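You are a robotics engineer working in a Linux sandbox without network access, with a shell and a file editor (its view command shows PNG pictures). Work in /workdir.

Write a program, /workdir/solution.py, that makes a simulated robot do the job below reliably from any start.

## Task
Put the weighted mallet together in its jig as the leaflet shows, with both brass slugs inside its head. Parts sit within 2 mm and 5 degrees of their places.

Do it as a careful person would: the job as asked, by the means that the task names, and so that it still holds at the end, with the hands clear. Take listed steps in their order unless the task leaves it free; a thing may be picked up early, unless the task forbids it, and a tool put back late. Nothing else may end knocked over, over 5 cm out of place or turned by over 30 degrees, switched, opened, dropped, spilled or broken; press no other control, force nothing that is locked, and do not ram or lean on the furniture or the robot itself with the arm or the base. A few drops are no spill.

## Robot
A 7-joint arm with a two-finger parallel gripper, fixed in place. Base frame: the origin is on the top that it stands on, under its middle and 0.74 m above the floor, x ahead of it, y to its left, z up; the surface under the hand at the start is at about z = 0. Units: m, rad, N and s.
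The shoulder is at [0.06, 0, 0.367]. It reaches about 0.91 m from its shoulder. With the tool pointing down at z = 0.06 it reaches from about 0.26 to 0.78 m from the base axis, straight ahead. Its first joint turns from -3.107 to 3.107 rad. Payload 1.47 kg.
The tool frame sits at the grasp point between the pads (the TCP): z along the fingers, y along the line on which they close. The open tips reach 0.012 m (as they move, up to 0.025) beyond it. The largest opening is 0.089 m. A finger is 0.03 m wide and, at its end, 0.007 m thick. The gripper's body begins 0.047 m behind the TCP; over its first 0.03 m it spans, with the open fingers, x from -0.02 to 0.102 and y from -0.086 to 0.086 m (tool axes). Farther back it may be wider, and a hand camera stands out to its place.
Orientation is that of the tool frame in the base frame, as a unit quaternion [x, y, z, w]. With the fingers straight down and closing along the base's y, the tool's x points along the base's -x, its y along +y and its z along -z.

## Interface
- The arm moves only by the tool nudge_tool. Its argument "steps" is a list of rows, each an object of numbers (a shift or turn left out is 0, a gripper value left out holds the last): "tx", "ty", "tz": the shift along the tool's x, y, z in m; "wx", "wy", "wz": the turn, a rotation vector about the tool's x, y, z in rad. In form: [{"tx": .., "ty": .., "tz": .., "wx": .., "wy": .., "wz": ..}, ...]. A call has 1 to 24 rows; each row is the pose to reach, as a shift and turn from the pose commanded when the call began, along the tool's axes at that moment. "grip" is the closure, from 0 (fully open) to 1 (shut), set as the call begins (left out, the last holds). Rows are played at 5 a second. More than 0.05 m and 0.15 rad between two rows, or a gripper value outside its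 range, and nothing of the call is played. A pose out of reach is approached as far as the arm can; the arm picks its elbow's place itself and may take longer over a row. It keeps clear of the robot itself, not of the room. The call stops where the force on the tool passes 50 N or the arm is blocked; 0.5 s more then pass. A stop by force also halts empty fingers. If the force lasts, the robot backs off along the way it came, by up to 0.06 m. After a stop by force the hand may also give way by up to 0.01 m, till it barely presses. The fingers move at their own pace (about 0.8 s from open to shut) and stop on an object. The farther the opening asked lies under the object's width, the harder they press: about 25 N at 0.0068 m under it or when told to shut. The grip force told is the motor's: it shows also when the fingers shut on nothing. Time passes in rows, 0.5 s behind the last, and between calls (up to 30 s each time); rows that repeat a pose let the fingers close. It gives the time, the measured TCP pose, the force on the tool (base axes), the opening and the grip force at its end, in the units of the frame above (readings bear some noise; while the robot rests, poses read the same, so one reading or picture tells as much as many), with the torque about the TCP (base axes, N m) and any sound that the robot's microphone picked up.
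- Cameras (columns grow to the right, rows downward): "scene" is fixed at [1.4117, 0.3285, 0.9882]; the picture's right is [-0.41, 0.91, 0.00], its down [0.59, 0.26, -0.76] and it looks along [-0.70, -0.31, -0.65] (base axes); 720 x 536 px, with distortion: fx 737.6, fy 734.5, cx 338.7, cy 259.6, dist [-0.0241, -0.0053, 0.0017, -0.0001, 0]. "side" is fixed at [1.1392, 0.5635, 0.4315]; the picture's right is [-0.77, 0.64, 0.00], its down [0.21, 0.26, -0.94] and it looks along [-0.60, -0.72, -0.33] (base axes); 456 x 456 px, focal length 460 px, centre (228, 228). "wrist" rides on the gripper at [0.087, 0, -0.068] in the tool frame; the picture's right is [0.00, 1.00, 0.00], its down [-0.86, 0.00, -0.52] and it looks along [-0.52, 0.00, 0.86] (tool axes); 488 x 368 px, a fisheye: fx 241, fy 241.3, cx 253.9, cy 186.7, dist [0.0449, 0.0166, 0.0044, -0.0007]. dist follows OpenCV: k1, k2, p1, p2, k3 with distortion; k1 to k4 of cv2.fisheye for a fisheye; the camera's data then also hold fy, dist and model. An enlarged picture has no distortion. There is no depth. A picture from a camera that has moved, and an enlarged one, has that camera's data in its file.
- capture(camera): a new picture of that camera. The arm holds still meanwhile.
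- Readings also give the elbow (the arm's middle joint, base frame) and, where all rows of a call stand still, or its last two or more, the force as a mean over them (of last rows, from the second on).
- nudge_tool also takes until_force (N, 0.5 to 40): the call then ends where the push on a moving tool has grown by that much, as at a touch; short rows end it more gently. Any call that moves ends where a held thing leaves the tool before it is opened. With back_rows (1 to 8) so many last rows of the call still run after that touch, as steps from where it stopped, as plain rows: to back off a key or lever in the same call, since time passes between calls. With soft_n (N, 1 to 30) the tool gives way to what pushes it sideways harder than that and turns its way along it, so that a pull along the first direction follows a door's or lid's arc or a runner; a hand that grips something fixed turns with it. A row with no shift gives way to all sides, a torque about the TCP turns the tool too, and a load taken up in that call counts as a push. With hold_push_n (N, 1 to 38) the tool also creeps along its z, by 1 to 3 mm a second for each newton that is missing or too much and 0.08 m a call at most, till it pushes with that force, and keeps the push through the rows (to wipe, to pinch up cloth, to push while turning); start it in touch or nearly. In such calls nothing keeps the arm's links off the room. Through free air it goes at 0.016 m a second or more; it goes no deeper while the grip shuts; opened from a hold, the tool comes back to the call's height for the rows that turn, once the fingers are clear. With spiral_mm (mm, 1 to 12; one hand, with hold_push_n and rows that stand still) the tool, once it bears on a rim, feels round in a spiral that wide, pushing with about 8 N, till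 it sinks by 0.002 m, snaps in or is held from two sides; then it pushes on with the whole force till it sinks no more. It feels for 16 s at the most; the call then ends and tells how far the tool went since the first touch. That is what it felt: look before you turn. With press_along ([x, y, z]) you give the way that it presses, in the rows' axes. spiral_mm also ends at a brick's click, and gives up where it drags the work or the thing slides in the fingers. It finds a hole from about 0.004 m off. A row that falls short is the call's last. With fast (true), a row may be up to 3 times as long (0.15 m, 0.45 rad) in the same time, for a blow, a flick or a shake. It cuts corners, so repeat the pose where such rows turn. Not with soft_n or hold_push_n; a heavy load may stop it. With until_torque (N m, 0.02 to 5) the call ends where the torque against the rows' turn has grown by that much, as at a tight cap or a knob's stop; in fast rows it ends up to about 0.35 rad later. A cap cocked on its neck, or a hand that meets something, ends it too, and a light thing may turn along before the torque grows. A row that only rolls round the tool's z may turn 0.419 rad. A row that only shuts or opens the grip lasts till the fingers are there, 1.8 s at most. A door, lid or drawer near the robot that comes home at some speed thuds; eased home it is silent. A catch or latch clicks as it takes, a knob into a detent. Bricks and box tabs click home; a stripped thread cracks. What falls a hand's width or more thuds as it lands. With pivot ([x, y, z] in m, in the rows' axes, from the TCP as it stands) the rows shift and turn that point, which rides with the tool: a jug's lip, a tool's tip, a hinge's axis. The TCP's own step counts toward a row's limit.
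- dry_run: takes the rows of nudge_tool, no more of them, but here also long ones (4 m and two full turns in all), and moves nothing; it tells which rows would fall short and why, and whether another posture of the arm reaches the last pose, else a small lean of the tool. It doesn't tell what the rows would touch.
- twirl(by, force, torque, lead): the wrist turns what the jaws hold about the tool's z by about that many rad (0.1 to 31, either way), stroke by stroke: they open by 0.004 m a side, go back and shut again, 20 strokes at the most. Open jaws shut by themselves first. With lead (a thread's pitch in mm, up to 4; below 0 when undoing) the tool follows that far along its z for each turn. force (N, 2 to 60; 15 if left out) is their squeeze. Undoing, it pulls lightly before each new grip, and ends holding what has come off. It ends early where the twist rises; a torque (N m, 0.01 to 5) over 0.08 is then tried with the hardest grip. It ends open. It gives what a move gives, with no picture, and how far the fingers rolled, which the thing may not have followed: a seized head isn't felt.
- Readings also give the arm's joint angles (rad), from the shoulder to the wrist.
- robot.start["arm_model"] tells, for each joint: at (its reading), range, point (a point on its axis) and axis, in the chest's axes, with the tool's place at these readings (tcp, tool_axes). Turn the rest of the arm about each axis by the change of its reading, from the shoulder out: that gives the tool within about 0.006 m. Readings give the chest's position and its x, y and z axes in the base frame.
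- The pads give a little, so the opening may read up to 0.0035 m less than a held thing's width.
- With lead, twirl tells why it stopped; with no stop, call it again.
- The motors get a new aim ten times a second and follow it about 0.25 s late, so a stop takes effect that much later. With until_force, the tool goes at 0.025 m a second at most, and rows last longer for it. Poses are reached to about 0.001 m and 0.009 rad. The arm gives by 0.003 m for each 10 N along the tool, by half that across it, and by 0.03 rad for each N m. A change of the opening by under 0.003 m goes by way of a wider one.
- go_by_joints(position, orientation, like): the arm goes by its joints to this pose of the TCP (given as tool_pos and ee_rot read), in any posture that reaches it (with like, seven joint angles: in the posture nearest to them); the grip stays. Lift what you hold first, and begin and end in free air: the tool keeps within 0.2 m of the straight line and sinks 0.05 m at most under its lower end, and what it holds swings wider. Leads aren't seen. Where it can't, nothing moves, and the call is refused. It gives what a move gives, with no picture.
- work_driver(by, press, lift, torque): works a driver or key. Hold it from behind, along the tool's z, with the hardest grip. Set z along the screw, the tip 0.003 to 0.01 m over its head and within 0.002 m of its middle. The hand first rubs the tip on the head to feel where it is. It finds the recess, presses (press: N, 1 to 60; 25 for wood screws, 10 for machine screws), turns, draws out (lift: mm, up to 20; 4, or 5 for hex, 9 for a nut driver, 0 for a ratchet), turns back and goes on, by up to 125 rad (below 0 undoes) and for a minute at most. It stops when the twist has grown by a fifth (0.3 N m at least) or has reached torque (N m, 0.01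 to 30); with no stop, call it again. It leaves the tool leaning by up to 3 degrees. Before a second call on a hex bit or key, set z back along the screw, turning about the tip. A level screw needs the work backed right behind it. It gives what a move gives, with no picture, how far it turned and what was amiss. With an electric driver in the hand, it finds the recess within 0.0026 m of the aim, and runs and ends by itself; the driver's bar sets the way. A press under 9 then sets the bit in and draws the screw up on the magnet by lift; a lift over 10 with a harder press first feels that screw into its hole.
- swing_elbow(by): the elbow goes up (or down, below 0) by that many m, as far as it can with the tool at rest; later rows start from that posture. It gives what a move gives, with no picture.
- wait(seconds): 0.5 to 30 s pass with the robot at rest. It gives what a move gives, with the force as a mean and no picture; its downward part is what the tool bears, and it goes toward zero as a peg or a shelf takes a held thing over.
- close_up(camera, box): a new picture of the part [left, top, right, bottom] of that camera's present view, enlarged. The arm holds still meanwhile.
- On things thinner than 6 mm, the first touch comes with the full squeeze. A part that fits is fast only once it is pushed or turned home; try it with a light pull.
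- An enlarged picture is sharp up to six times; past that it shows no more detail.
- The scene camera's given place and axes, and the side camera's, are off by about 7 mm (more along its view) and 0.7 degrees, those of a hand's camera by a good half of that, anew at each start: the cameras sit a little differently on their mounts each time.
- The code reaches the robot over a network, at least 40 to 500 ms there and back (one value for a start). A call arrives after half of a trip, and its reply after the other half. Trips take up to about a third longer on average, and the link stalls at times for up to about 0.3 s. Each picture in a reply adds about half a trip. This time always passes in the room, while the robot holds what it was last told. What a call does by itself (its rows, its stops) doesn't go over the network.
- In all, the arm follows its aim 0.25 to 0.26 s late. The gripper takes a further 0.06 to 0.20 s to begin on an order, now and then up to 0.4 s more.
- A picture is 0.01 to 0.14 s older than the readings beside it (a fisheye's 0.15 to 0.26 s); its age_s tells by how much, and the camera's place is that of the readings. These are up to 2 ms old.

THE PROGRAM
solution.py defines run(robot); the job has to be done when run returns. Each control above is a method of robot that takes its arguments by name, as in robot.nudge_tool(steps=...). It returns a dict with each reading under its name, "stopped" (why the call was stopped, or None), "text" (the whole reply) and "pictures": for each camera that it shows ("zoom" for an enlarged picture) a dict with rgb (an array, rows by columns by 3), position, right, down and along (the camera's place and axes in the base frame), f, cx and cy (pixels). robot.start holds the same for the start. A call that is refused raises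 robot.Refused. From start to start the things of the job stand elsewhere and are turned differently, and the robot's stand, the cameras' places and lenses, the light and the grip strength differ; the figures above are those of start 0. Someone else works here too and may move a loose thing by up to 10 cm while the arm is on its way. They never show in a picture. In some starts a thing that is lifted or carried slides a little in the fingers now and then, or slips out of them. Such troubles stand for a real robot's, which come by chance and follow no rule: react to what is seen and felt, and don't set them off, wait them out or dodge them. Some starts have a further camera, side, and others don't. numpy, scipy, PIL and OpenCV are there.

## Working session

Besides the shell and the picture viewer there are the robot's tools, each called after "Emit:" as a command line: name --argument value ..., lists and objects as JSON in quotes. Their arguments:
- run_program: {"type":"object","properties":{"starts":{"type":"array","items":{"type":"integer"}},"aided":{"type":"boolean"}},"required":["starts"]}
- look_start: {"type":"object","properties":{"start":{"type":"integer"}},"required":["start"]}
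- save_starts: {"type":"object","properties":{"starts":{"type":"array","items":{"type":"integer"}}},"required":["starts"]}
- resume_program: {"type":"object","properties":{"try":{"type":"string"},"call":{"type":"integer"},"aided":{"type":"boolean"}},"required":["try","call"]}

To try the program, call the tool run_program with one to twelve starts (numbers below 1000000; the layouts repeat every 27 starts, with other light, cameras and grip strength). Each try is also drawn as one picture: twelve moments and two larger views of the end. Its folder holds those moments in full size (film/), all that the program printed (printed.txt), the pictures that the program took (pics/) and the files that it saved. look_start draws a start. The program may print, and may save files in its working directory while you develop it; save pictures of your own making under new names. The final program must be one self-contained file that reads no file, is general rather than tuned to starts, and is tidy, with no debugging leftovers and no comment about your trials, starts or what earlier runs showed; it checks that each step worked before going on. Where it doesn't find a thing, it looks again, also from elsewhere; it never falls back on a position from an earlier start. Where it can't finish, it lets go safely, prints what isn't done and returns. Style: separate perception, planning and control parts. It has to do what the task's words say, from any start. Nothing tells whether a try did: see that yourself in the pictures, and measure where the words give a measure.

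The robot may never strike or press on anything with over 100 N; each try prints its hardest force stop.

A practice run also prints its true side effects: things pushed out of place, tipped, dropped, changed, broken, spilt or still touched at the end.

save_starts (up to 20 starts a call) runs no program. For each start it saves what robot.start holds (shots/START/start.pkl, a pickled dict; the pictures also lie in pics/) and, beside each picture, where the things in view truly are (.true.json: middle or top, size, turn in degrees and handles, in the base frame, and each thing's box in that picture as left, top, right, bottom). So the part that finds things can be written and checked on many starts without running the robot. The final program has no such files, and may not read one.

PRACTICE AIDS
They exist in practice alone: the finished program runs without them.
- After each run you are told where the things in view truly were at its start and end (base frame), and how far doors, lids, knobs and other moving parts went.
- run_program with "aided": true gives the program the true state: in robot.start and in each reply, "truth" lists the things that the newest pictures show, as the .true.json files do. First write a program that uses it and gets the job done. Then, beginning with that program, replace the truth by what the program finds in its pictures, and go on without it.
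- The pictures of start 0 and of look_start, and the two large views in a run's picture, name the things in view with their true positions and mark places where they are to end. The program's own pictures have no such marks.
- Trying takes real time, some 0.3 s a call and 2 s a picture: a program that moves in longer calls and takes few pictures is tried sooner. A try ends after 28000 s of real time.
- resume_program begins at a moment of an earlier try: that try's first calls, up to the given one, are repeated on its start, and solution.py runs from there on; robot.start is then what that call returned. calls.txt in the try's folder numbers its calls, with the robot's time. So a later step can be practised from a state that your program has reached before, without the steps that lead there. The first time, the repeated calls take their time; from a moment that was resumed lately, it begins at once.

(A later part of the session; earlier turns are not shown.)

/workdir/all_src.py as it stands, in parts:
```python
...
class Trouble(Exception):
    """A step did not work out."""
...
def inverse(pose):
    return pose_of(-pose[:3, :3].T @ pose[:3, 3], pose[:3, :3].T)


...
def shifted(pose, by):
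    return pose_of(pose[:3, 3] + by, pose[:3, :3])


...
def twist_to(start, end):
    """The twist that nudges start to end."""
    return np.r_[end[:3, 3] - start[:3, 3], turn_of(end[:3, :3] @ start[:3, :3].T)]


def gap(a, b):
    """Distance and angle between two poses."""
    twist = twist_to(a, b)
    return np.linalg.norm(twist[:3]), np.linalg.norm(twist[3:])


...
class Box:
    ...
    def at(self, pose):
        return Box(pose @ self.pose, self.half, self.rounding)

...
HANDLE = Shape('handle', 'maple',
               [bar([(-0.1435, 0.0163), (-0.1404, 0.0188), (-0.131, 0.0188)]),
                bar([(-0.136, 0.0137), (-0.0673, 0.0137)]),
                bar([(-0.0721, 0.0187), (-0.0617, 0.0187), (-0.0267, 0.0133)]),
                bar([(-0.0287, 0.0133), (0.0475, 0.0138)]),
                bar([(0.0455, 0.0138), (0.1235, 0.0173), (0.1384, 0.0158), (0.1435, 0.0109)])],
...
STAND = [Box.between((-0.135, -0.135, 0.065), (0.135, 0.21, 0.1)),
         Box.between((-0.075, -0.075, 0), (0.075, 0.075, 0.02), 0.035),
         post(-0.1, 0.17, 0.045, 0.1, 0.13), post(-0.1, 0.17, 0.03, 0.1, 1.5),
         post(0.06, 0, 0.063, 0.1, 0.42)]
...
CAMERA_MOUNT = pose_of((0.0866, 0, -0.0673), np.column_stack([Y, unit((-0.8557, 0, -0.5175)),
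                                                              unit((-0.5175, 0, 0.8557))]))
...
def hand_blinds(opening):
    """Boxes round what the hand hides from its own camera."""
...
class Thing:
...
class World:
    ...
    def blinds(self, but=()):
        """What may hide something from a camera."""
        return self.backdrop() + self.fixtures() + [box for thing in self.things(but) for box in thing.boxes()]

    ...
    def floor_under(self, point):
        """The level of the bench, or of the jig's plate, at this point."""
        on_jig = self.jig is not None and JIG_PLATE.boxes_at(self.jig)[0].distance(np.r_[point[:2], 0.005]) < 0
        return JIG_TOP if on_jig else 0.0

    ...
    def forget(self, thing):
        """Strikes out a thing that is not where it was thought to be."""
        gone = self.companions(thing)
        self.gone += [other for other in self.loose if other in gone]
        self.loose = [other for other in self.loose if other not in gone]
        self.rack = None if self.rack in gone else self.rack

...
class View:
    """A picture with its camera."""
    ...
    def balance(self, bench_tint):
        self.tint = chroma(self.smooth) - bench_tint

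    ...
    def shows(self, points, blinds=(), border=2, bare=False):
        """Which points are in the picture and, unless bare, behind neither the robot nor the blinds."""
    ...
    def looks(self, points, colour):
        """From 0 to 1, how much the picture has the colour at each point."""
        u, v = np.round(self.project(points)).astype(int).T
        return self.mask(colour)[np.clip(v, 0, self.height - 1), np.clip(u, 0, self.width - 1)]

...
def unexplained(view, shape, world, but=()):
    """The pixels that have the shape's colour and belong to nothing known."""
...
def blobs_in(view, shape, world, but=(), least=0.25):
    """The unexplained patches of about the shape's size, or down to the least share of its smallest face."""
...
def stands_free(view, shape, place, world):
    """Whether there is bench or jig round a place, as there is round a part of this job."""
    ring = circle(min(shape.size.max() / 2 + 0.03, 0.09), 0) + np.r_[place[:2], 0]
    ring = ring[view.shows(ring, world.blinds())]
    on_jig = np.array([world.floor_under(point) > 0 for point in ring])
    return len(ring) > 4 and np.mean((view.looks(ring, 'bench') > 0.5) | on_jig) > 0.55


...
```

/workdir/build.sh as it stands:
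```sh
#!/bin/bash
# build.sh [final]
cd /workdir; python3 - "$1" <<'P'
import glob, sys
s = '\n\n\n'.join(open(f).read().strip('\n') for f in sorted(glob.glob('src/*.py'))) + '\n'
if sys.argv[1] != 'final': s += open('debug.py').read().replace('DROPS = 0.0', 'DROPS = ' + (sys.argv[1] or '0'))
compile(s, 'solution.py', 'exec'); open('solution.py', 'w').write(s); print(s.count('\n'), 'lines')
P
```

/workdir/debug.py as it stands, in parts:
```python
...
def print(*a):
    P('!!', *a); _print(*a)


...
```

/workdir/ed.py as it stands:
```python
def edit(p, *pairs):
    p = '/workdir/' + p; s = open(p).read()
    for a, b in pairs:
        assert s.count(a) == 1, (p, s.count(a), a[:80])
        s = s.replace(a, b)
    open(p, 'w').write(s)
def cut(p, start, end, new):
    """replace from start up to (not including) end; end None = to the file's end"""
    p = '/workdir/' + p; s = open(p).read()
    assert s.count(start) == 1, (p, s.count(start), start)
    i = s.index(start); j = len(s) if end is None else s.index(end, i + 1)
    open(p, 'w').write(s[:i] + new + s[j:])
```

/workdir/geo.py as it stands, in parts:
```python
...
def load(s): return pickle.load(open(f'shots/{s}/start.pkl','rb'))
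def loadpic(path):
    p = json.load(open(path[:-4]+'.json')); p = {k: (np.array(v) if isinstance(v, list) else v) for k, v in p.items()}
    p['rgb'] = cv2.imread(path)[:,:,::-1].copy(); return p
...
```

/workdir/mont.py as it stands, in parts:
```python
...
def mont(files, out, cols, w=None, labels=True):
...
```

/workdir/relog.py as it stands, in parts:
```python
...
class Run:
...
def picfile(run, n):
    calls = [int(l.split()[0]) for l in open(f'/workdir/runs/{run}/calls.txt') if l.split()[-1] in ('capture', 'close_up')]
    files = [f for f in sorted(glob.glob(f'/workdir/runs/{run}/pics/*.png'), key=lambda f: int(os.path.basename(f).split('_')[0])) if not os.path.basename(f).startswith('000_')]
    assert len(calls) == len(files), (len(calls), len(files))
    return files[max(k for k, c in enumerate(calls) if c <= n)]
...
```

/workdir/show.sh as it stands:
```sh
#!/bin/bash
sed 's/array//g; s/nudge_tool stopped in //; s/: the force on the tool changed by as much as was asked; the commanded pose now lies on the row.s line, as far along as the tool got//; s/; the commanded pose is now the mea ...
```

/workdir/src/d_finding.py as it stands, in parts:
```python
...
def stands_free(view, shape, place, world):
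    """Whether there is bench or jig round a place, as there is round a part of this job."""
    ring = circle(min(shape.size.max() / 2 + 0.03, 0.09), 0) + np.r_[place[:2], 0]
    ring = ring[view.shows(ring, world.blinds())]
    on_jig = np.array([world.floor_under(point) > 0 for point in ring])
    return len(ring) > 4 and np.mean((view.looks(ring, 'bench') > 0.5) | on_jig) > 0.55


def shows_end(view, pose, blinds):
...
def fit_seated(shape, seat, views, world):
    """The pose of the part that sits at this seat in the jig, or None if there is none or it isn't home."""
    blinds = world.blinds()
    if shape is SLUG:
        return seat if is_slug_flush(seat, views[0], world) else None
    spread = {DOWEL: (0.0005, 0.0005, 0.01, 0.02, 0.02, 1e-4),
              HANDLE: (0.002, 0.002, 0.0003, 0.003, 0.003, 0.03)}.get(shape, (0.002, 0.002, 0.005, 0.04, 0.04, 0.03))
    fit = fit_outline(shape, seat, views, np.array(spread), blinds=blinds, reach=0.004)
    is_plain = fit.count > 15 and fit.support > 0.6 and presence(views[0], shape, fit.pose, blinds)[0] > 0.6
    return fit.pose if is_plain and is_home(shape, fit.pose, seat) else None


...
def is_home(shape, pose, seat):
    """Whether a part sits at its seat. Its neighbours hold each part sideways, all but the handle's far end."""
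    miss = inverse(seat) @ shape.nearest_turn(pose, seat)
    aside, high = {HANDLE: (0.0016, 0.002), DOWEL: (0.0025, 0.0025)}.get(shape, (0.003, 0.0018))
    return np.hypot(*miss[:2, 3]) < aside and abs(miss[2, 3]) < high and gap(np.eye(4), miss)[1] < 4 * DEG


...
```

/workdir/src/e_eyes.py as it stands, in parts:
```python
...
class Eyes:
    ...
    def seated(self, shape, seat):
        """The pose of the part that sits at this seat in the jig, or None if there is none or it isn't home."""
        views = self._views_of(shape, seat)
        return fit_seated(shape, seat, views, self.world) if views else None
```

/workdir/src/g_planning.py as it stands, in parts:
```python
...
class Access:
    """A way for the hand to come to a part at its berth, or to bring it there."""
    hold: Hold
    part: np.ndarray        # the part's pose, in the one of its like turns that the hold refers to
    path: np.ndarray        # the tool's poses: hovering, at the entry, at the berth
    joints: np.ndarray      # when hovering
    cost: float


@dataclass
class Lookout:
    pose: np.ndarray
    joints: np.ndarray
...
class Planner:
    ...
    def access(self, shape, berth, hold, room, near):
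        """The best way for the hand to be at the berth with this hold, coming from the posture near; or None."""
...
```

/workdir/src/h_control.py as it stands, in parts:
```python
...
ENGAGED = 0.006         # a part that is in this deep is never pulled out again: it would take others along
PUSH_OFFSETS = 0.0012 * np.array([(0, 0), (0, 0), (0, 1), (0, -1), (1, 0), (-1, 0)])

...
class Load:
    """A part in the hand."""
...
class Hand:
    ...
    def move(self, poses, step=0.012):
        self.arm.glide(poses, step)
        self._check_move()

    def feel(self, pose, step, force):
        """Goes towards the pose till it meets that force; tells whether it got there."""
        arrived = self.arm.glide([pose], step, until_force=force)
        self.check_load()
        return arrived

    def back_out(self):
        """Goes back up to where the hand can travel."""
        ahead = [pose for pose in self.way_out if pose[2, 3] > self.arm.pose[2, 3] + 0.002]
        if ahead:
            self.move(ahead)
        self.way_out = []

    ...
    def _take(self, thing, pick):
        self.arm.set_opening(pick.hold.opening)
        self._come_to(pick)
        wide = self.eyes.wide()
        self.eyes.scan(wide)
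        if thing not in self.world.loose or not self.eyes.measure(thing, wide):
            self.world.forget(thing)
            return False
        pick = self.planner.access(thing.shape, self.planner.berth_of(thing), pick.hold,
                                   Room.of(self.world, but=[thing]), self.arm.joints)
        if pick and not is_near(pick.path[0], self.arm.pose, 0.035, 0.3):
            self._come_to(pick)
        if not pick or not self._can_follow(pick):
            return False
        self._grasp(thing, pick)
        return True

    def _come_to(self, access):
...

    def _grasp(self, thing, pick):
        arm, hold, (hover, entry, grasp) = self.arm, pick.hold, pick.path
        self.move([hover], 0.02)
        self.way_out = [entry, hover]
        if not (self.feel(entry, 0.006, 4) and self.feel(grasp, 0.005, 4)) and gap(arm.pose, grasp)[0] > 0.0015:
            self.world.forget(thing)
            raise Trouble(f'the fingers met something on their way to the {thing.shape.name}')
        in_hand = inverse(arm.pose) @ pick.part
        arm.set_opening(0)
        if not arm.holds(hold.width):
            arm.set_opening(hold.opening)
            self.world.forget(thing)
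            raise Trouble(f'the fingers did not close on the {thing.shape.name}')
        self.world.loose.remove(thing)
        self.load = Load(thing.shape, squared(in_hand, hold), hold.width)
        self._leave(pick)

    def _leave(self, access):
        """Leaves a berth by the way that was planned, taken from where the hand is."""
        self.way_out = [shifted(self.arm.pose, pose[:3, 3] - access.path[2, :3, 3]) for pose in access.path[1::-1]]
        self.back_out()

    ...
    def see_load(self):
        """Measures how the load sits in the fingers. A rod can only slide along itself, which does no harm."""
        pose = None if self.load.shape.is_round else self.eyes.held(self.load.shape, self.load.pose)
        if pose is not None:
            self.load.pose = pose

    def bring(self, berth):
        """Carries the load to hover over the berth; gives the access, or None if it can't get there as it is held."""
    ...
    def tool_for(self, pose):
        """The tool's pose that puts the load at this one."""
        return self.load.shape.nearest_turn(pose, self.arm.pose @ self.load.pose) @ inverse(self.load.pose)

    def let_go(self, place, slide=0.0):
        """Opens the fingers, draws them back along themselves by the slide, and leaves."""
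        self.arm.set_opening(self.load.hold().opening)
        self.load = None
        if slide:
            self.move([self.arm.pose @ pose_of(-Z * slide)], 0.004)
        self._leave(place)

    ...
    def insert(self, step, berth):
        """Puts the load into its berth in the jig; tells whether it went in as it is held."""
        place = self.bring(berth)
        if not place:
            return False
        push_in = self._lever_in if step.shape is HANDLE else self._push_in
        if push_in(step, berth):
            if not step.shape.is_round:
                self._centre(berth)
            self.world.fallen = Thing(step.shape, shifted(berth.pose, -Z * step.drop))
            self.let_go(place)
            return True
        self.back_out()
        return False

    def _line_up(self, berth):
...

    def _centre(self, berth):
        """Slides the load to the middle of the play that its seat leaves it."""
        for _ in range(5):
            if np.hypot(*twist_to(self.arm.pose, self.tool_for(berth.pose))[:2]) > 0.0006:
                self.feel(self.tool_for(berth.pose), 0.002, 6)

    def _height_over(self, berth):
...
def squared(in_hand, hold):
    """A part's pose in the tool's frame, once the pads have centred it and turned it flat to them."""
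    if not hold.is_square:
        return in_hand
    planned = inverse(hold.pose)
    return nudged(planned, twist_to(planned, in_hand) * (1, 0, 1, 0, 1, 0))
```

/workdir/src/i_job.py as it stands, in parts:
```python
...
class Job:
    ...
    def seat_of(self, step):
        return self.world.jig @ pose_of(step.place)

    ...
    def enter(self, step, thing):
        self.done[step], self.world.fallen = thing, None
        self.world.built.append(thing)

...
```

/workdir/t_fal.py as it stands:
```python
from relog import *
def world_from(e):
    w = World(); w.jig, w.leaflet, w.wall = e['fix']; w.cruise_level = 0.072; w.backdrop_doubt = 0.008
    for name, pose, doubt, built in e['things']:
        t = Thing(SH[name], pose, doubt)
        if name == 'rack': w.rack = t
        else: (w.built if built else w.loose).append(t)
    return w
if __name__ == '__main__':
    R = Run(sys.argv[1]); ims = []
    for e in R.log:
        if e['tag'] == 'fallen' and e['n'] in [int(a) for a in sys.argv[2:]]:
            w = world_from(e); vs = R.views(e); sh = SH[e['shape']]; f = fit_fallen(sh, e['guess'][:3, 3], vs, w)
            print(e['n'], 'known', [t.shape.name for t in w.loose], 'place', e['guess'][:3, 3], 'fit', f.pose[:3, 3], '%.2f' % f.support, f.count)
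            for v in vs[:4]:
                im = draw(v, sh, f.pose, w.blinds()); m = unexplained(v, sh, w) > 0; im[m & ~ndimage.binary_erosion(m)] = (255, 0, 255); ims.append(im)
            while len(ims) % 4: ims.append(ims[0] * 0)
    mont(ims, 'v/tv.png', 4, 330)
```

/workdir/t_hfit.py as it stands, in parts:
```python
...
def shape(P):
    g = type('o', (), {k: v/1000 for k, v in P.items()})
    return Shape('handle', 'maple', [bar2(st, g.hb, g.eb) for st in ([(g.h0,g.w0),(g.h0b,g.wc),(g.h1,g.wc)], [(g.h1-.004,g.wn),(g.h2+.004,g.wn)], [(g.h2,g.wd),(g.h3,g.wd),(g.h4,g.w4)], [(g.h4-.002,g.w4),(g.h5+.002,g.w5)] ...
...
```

```bash
cd /workdir && cat > /tmp/e2.py <<'P'
import sys; sys.path.insert(0,'/workdir')
from ed import edit
edit('src/d_finding.py',
('''    """The pose of the part that sits at this seat in the jig, or None if there is none or it isn't home."""
    blinds''','''    """The pose of the part that sits at or close by this seat in the jig, or None if there is none."""
    blinds'''),
('return fit.pose if is_plain and is_home(shape, fit.pose, seat) else None','return fit.pose if is_plain else None'))
edit('src/e_eyes.py',
('''        """The pose of the part that sits at this seat in the jig, or None if there is none or it isn't home."""
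''','''        """The pose of the part that sits at or close by this seat in the jig, or None if there is none."""
'''))
edit('src/i_job.py',
('''        if pose is not None:
            self.enter(step, Thing(step.shape, pose))
        return pose is not None
''','''        if pose is not None and is_home(step.shape, pose, self.seat_of(step)):
            self.enter(step, Thing(step.shape, pose))
        return step in self.done
'''))
edit('src/g_planning.py',
('''    joints: np.ndarray      # when hovering
    cost: float
''','''    joints: np.ndarray      # when hovering
    cost: float

    def path_to(self, tool):
        """The path as it is for a tool that ends at this pose."""
        return np.array([shifted(tool, pose[:3, 3] - self.path[2, :3, 3]) for pose in self.path])
'''))
edit('src/h_control.py',
('''PUSH_OFFSETS =''','''TRIM_WITHIN = 0.0008    # the handle is set right till it is seen this near to its seat
PUSH_OFFSETS ='''),
('''        self._grasp(thing, pick)
        return True
''','''        self.move([pick.path[0]], 0.02)
        try:
            self._grasp(thing.shape, pick)
        except Trouble:
            self.world.forget(thing)
            raise
        self.world.loose.remove(thing)
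        self._leave(pick)
        return True
'''),
('''    def _grasp(self, thing, pick):
        arm, hold, (hover, entry, grasp) = self.arm, pick.hold, pick.path
        self.move([hover], 0.02)
        self.way_out''','''    def _grasp(self, shape, pick):
        """Goes down from hovering and shuts the fingers on the part."""
        arm, hold, (hover, entry, grasp) = self.arm, pick.hold, pick.path
        self.way_out'''),
('''            self.world.forget(thing)
            raise Trouble(f'the fingers met something on their way to the {thing.shape.name}')
''','''            raise Trouble(f'the fingers met something on their way to the {shape.name}')
'''),
('''            self.world.forget(thing)
            raise Trouble(f'the fingers did not close on the {thing.shape.name}')
        self.world.loose.remove(thing)
        self.load = Load(thing.shape, squared(in_hand, hold), hold.width)
        self._leave(pick)
''','''            raise Trouble(f'the fingers did not close on the {shape.name}')
        self.load, self.world.fallen = Load(shape, squared(in_hand, hold), hold.width), None
'''),
('''        self.way_out = [shifted(self.arm.pose, pose[:3, 3] - access.path[2, :3, 3]) for pose in access.path[1::-1]]
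''','''        self.way_out = list(access.path_to(self.arm.pose)[1::-1])
'''),
('''        push_in = self._lever_in if step.shape is HANDLE else self._push_in
        if push_in(step, berth):
            if not step.shape.is_round:
                self._centre(berth)
            self.world.fallen = Thing(step.shape, shifted(berth.pose, -Z * step.drop))
            self.let_go(place)
            return True
        self.back_out()
        return False
''','''        push_in, set_free = (self._lever_in, self._trim) if step.shape is HANDLE else (self._push_in, self._set_free)
        if not push_in(step, berth):
            self.back_out()
            return False
        set_free(step, berth, place)
        return True
'''),
('''    def _centre(self, berth):
        """Slides the load to the middle of the play that its seat leaves it."""
        for _ in range(5):
            if np.hypot(*twist_to(self.arm.pose, self.tool_for(berth.pose))[:2]) > 0.0006:
                self.feel(self.tool_for(berth.pose), 0.002, 6)
''','''    def _set_free(self, step, berth, place):
        """Slides the load to the middle of its play and lets go; gives the tool's pose at that moment."""
        for _ in range(0 if step.shape.is_round else 5):
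            if np.hypot(*twist_to(self.arm.pose, self.tool_for(berth.pose))[:2]) > 0.0005:
                self.feel(self.tool_for(berth.pose), 0.002, 6)
        tool, self.world.fallen = self.arm.pose, Thing(step.shape, shifted(berth.pose, -Z * step.drop))
        self.let_go(place)
        return tool

    def _trim(self, step, berth, place):
        """Sets the handle free. As it has much play, it is then measured and, if need be, slid on by what it lacks."""
        hold = self.load.hold()
        tool = self._set_free(step, berth, place)
        for _ in range(3):
            pose = self.eyes.seated(step.shape, berth.pose)
            if pose is None or gap(pose, berth.pose)[0] < TRIM_WITHIN:
                return
            hold.pose = inverse(pose) @ tool
            self._grasp(step.shape, replace(place, hold=hold, part=pose, path=place.path_to(tool)))
            tool = self._set_free(step, berth, place)
'''))
P
python3 /tmp/e2.py; ./build.sh final && python3 lint.py; ./show.sh 035_start69 200 | awk '$1>=300 && $1<=425'; ./show.sh 035_start93 200 | awk '$1>=175 && $1<=425'
```

```text
2488 lines
unused: []
undefined: []
302 459s seated handle False sup 0.99 n 217 1.6 0.9 0.3 -0.1 0.1 3.9
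306 465s suspects wrist handle 0.031 -0.412
319 483s fallen handle False sup 0.35 n 217 jig 737.2 129.5 133.7 tilt 72 e -361.1 -542.1 93.7 true tilt 0 cpu 4.8
324 498s fallen handle False sup 0.07 n 323 jig 694.6 117.2 159.4 tilt 80 e -339.7 -503.4 119.4 true tilt 0 cpu 5.5
329 512s scan wrist cpu 0.4 +cheek0.511 0.455 e-0. -1.8 -0. 
329 512s suspects wrist handle 0.001 -0.41
330 512s suspects scene handle -0.196 -0.223
343 531s fallen handle False sup 0.51 n 332 jig 683.9 -126.7 19.1 tilt 80 e -504.3 -323.1 -20.9 true tilt 0 cpu 4.1
347 540s fallen handle False sup 0.40 n 433 jig 666.5 -173.6 3.5 tilt 56 e -525.1 -277.7 -36.5 true tilt 0 cpu 5.7
348 540s suspects side handle 
351 552s suspects wrist handle 0.728 0.579
367 574s fallen handle False sup 0.87 n 349 jig -614.7 -88.2 -4.7 tilt 29 e 442.4 566.6 -44.7 true tilt 0 cpu 4.6
372 588s fallen handle False sup 0.86 n 475 jig -614.4 -87.3 -4.3 tilt 30 e 442.8 565.8 -44.3 true tilt 0 cpu 5.7
375 599s suspects wrist handle 0.469 0.604
389 618s fallen handle False sup 0.42 n 202 jig -565.6 -228.7 33.2 tilt 39 e 308.4 631.4 -6.8 true tilt 0 cpu 5.0
394 631s fallen handle False sup 0.25 n 285 jig -557.3 -229.2 42.9 tilt 43 e 302.2 625.9 2.9 true tilt 0 cpu 4.7
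397 641s suspects wrist handle 0.324 -0.037 0.444 0.102
411 658s fallen handle True sup 0.99 n 276 jig 99.8 0.8 40.1 tilt 1 e -0.7 -1. 0.1 true tilt 0 cpu 4.4
411 658s !! handle: the handle is not home
416 670s scan wrist cpu 0.1 +handle0.35 0.031 e-0.7 -1. 0.1
417 670s measure True sup 0.88 n 248 e -0.9 -0.7 0.1
423 680s take handle True tilt 10 w 27.4 cost 0.5 
177 286s seated dowel True sup 1.00 n 84 -0. 0.5 0.9 -1.6 2.2 -0. 
183 296s scan wrist cpu 0.6 -cheek
184 296s measure True sup 0.93 n 367 e 1.2 -0.8 -0. 
190 311s stop row 8: the held thing left the tool F -0.3 -0.8 -0.2
190 311s !! right core: the core has left the fingers
196 318s scan wrist cpu 0.5 -core
196 318s suspects wrist core 0.173 0.492
209 337s fallen core True sup 0.75 n 745 jig -319.9 -56.6 12. tilt 0 e 0.1 -0.9 0. true tilt 0 cpu 2.0
213 349s scan wrist cpu 0.4 +core0.169 0.489 e 0.1 -0.9 0. 
214 349s measure True sup 0.85 n 357 e 0.7 -0.1 0. 
220 362s stop row 9: the held thing left the tool F -0.3 -0.5 -0.5
220 362s !! right core: the core has left the fingers
226 368s scan wrist cpu 0.9 -core
226 368s suspects wrist core 0.199 0.465
239 388s fallen core True sup 0.79 n 735 jig -293.6 -25.6 12. tilt 0 e 0.1 -1.2 0. true tilt 0 cpu 1.9
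243 398s scan wrist cpu 0.5 +core0.2 0.463 e 0.1 -1.2 0. 
244 398s measure True sup 0.87 n 365 e 0.4 -0.9 0. 
250 412s take core True tilt 20 w 55.8 cost 0.4 
251 415s stop go_by_joints the held thing left the tool F -0.6 0.7 -0.6
251 415s SOUND heard thud
251 415s !! right core: the core has left the fingers
256 420s seated core False sup 0.00 n 256 0. 0. 0. 0. 0. 0.
257 420s seated core False sup 0.00 n 257 0. 0. 0. 0. 0. 0.
261 426s seated core False sup 0.00 n 170 0. 0. 0. 0. 0. 0.
262 426s seated core False sup 0.00 n 195 0. 0. 0. 0. 0. 0.
267 435s seated core False sup 0.00 n 153 0. 0. 0. 0. 0. 0.
268 435s seated core False sup 0.03 n 160 -3.4 -2.7 -1.5 149.5 93.1 -17.5
272 441s scan wrist cpu 0.7 +cheek0.032 0.489 e 0.3 -0.6 -0. 
272 441s suspects wrist core 0.223 0.261
284 460s fallen core True sup 0.89 n 771 jig -90.9 -0.3 18.3 tilt 14 e 0.1 -0.9 0.3 true tilt 13 cpu 2.3
289 474s scan wrist cpu 0.2 +core0.225 0.26 e 0.1 -0.9 0.3
290 474s measure True sup 0.93 n 374 e 0.4 -1.1 0.3
296 488s take core True tilt 24 w 55.9 cost 0.3 
299 491s held sup 0.75 n 300 0.3 1. 0.2 18.9 e 0.1 -1.2 0.4
302 494s held sup 0.76 n 300 0.2 -0.2 -0.2 0.7 e -0.1 -1. -0.2
306 503s held sup 0.87 n 230 -0.6 0.2 0.2 -4.2 e -0.2 -1.4 0.5
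307 505s stop row 2 F 0.4 0.0 -0.9
308 506s release at -0.2 -38.9 39.9 F -0.5 -0.1 1.1
311 510s seated core True sup 0.85 n 283 0.5 0.2 -0.4 -1.5 0.7 5.5
316 517s measure True sup 0.95 n 384 e -0.5 -1. -0. 
322 530s take core True tilt 10 w 56.0 cost 0.4 
326 536s held sup 0.83 n 294 -0.6 0.9 0.5 14.7 e 0.1 -0.5 -0.4
329 538s held sup 0.83 n 293 0.1 0.2 -0.2 -0.4 e -0. -0.7 0.1
333 547s held sup 0.76 n 236 0.1 -0.1 -0.1 15.6 e -0.3 -0.9 -0.1
333 547s release at -0.9 39.3 39.9 F -2. -0.2 10. 
336 552s seated core True sup 0.91 n 292 0.3 0.8 -0.2 -2.1 9. 1.6
342 563s measure True sup 0.97 n 125 e -0.5 -1. -0.5
348 577s take slug True tilt 40 w 18.2 cost 0.7 
355 589s release at -1.2 -38.4 52.7 F -0.3 0.2 0.1
358 593s seated slug True
358 593s detour slug True cpu 31
366 634s measure True sup 0.73 n 110 e 0.5 2.6 -3. 
366 634s take slug False tilt 20 w 36.9 cost 0.6 
366 634s detour slug True cpu 10
371 651s measure True sup 0.89 n 119 e -0.5 -0.2 -0.5
380 671s take slug True tilt 30 w 17.7 cost 0.4 
385 679s stop row 7 F -0.4 1.0 0.7
385 679s release at 529.5 -245.2 11.4 F -0.4 1. 0.7
392 696s scan wrist cpu 0.1 +slug-0.019 -0.361 e 1.6 -1. -0.5
393 696s measure True sup 0.71 n 109 e 0.8 -1.2 -0.5
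399 710s take slug True tilt 20 w 17.6 cost 0.9 
407 725s release at -0.8 38.1 51.4 F 0.4 0. -1.1
410 729s seated slug False
415 735s seated slug True
421 748s measure True sup 1.00 n 205 e 1.1 -1.3 -0. 
```

```bash
cd /workdir && cat > t_h69.py <<'P'
from t_fal import *
run='035_start69'; R=Run(run)
e=[e for e in R.log if e['tag']=='fallen'][0]; w=world_from(e)
ims=[]
for n in (306,329,351,375,397):
    for k in range(n,0,-1):
        f=picfile(run,k)
        if 'wrist' in f: break
    v=View(loadpic(f)); v.is_enlarged=False; v.camera='wrist'; v.balance(e['tint'])
    tool=v.pose@inverse(CAMERA_MOUNT); v.blinds=STAND+[b.at(tool) for b in hand_blinds(0.089)]
    v.pose=v.given_pose@inverse(e['views'][0][0])@e['views'][0][1]
    m=unexplained(v,HANDLE,w); im=v.rgb[:,:,::-1].astype(np.uint8).copy(); im[m>0]=(im[m>0]*0.5+np.array([0,0,127])).astype(np.uint8); ims.append(im)
    print(n,f,[(b.place[:2].round(2).tolist(),round(b.area*1e4),stands_free(v,HANDLE,b.place,w)) for b in blobs_in(v,HANDLE,w,least=0.15)])
mont(ims,'v/tv.png',3,490)
P
python3 t_h69.py
```

```text
306 /workdir/runs/035_start69/pics/346_wrist.png [([0.36, 0.05], 84, False), ([0.03, -0.41], 62, np.True_)]
329 /workdir/runs/035_start69/pics/371_wrist.png [([0.0, -0.41], 69, np.True_), ([0.32, 0.03], 97, False), ([-0.33, -0.04], 7, np.False_), ([0.34, 0.47], 50, np.False_), ([0.48, 0.61], 2, np.False_)]
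351 /workdir/runs/035_start69/pics/395_wrist.png [([0.35, 0.02], 62, False), ([-0.0, 0.55], 34, np.False_), ([0.73, 0.58], 8, np.True_)]
375 /workdir/runs/035_start69/pics/420_wrist.png [([0.47, 0.6], 8, np.True_), ([0.35, 0.05], 83, False)]
397 /workdir/runs/035_start69/pics/444_wrist.png [([0.25, 0.41], 44, np.False_), ([0.44, 0.1], 6, np.True_), ([0.32, -0.04], 69, np.True_)]
```

View /workdir/v/tv.png

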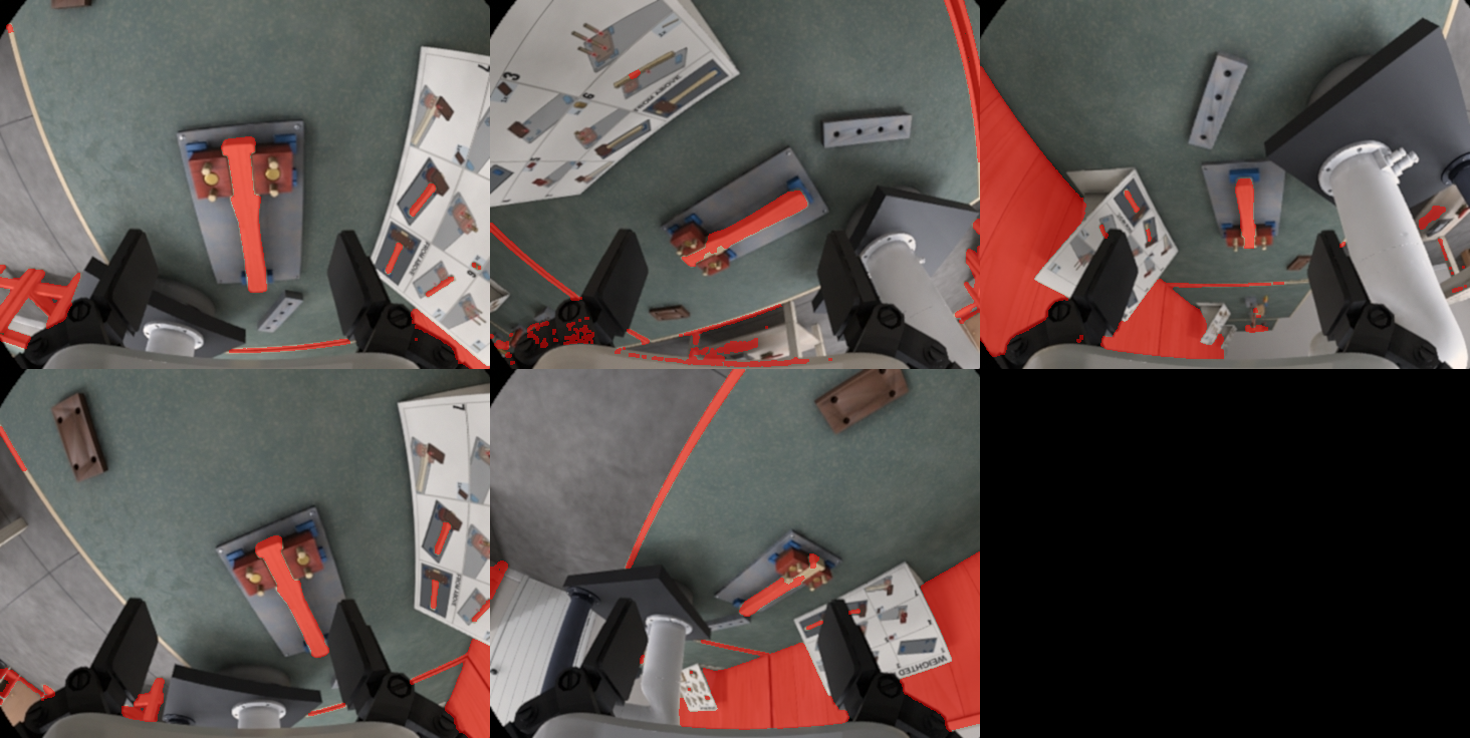

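```bash
cd /workdir && python3 - <<'P'
from ed import edit
edit('src/d_finding.py', ('''    ring = ring[view.shows(ring, world.blinds())]
    on_jig = np.array([world.floor_under(point) > 0 for point in ring])
    return len(ring) > 4 and np.mean((view.looks(ring, 'bench') > 0.5) | on_jig) > 0.55
''','''    on_jig = np.array([world.floor_under(point) > 0 for point in ring])
    is_known = on_jig | view.shows(ring, world.blinds())
    return is_known.sum() > 4 and np.mean((on_jig | (view.looks(ring, 'bench') > 0.5))[is_known]) > 0.55
'''))
P
python3 t_h69.py; ./build.sh final && python3 lint.py; ./build.sh 0; cat mkresume.py | head -40; for s in 64 93 71; do ./show.sh 035_start$s | grep -E "take handle"; done
```

```text
306 /workdir/runs/035_start69/pics/346_wrist.png [([0.36, 0.05], 84, np.True_), ([0.03, -0.41], 62, np.True_)]
329 /workdir/runs/035_start69/pics/371_wrist.png [([0.0, -0.41], 69, np.True_), ([0.32, 0.03], 97, np.True_), ([-0.33, -0.04], 7, np.False_), ([0.34, 0.47], 50, np.False_), ([0.48, 0.61], 2, np.False_)]
351 /workdir/runs/035_start69/pics/395_wrist.png [([0.35, 0.02], 62, np.True_), ([-0.0, 0.55], 34, np.False_), ([0.73, 0.58], 8, np.True_)]
375 /workdir/runs/035_start69/pics/420_wrist.png [([0.47, 0.6], 8, np.True_), ([0.35, 0.05], 83, np.True_)]
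397 /workdir/runs/035_start69/pics/444_wrist.png [([0.25, 0.41], 44, np.False_), ([0.44, 0.1], 6, np.True_), ([0.32, -0.04], 69, np.True_)]
2488 lines
unused: []
undefined: []
2620 lines
"""mkresume.py run n body.py: solution.py = library + state of that run at logged call n + body"""
import sys, glob, pickle, base64, numpy as np
run, n, body = sys.argv[1], int(sys.argv[2]), sys.argv[3]
log = pickle.load(open(f'runs/{run}/log.pkl', 'rb'))
e = max((e for e in log if e['n'] <= n), key=lambda e: e['n'])
seated = [x for x in log if x['tag'] == 'seated' and x['n'] <= n]
st = pickle.load(open(sorted(glob.glob('shots/*/start.pkl'))[0], 'rb'))
L = lambda a: np.asarray(a).tolist()
data = dict(model=st['arm_model'], tint=L(e['tint']), given=L(e['views'][0][0]), taken=L(e['views'][0][1]), tool=L(e['tool']), pose=L(e['pose']), shape=e['shape'],
            seat=L(seated[0]['guess']), seated=[(x['shape'], L(x['guess']), L(x['pose'])) for x in seated])
lib = '\n\n\n'.join(open(f).read().strip('\n') for f in sorted(glob.glob('src/*.py'))) + '\n'
open('solution.py', 'w').write(lib + f'\nD = {data!r}\n' + '''
np.set_printoptions(precision=1, suppress=True, linewidth=200)
def resumed(robot):
    robot.start['arm_model'] = D['model']
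    job = Job(robot); w, eyes = job.world, job.eyes; A = np.array
    eyes.mount, eyes.mount_doubt = inverse(A(D['given'])) @ A(D['taken']), 0.001
    eyes.tints['wrist'] = [A(D['tint'])] * 5
    w.jig, w.cruise_level = shifted(A(D['seat']), -Z * 0.02), 0.072
    for step in STEPS:
        seen = [A(p) for s, g, p in D['seated'] if s == step.shape.name and gap(A(g), job.seat_of(step))[0] < 0.002]
        if seen or step.shape is SLUG: job.enter(step, Thing(step.shape, seen[-1] if seen else job.seat_of(step)))
    shape = next(s.shape for s in STEPS if s.shape.name == D['shape'])
    job.hand.load = Load(shape, inverse(A(D['tool'])) @ A(D['pose']), job.hand.arm.opening)
    return job
''' + open(body).read())
311 421s take handle True tilt 20 w 27.5 cost 1.0 
427 762s take handle True tilt 50 w 27.8 cost 0.9 
263 489s take handle True tilt 0 w 27.6 cost 1.4 
```

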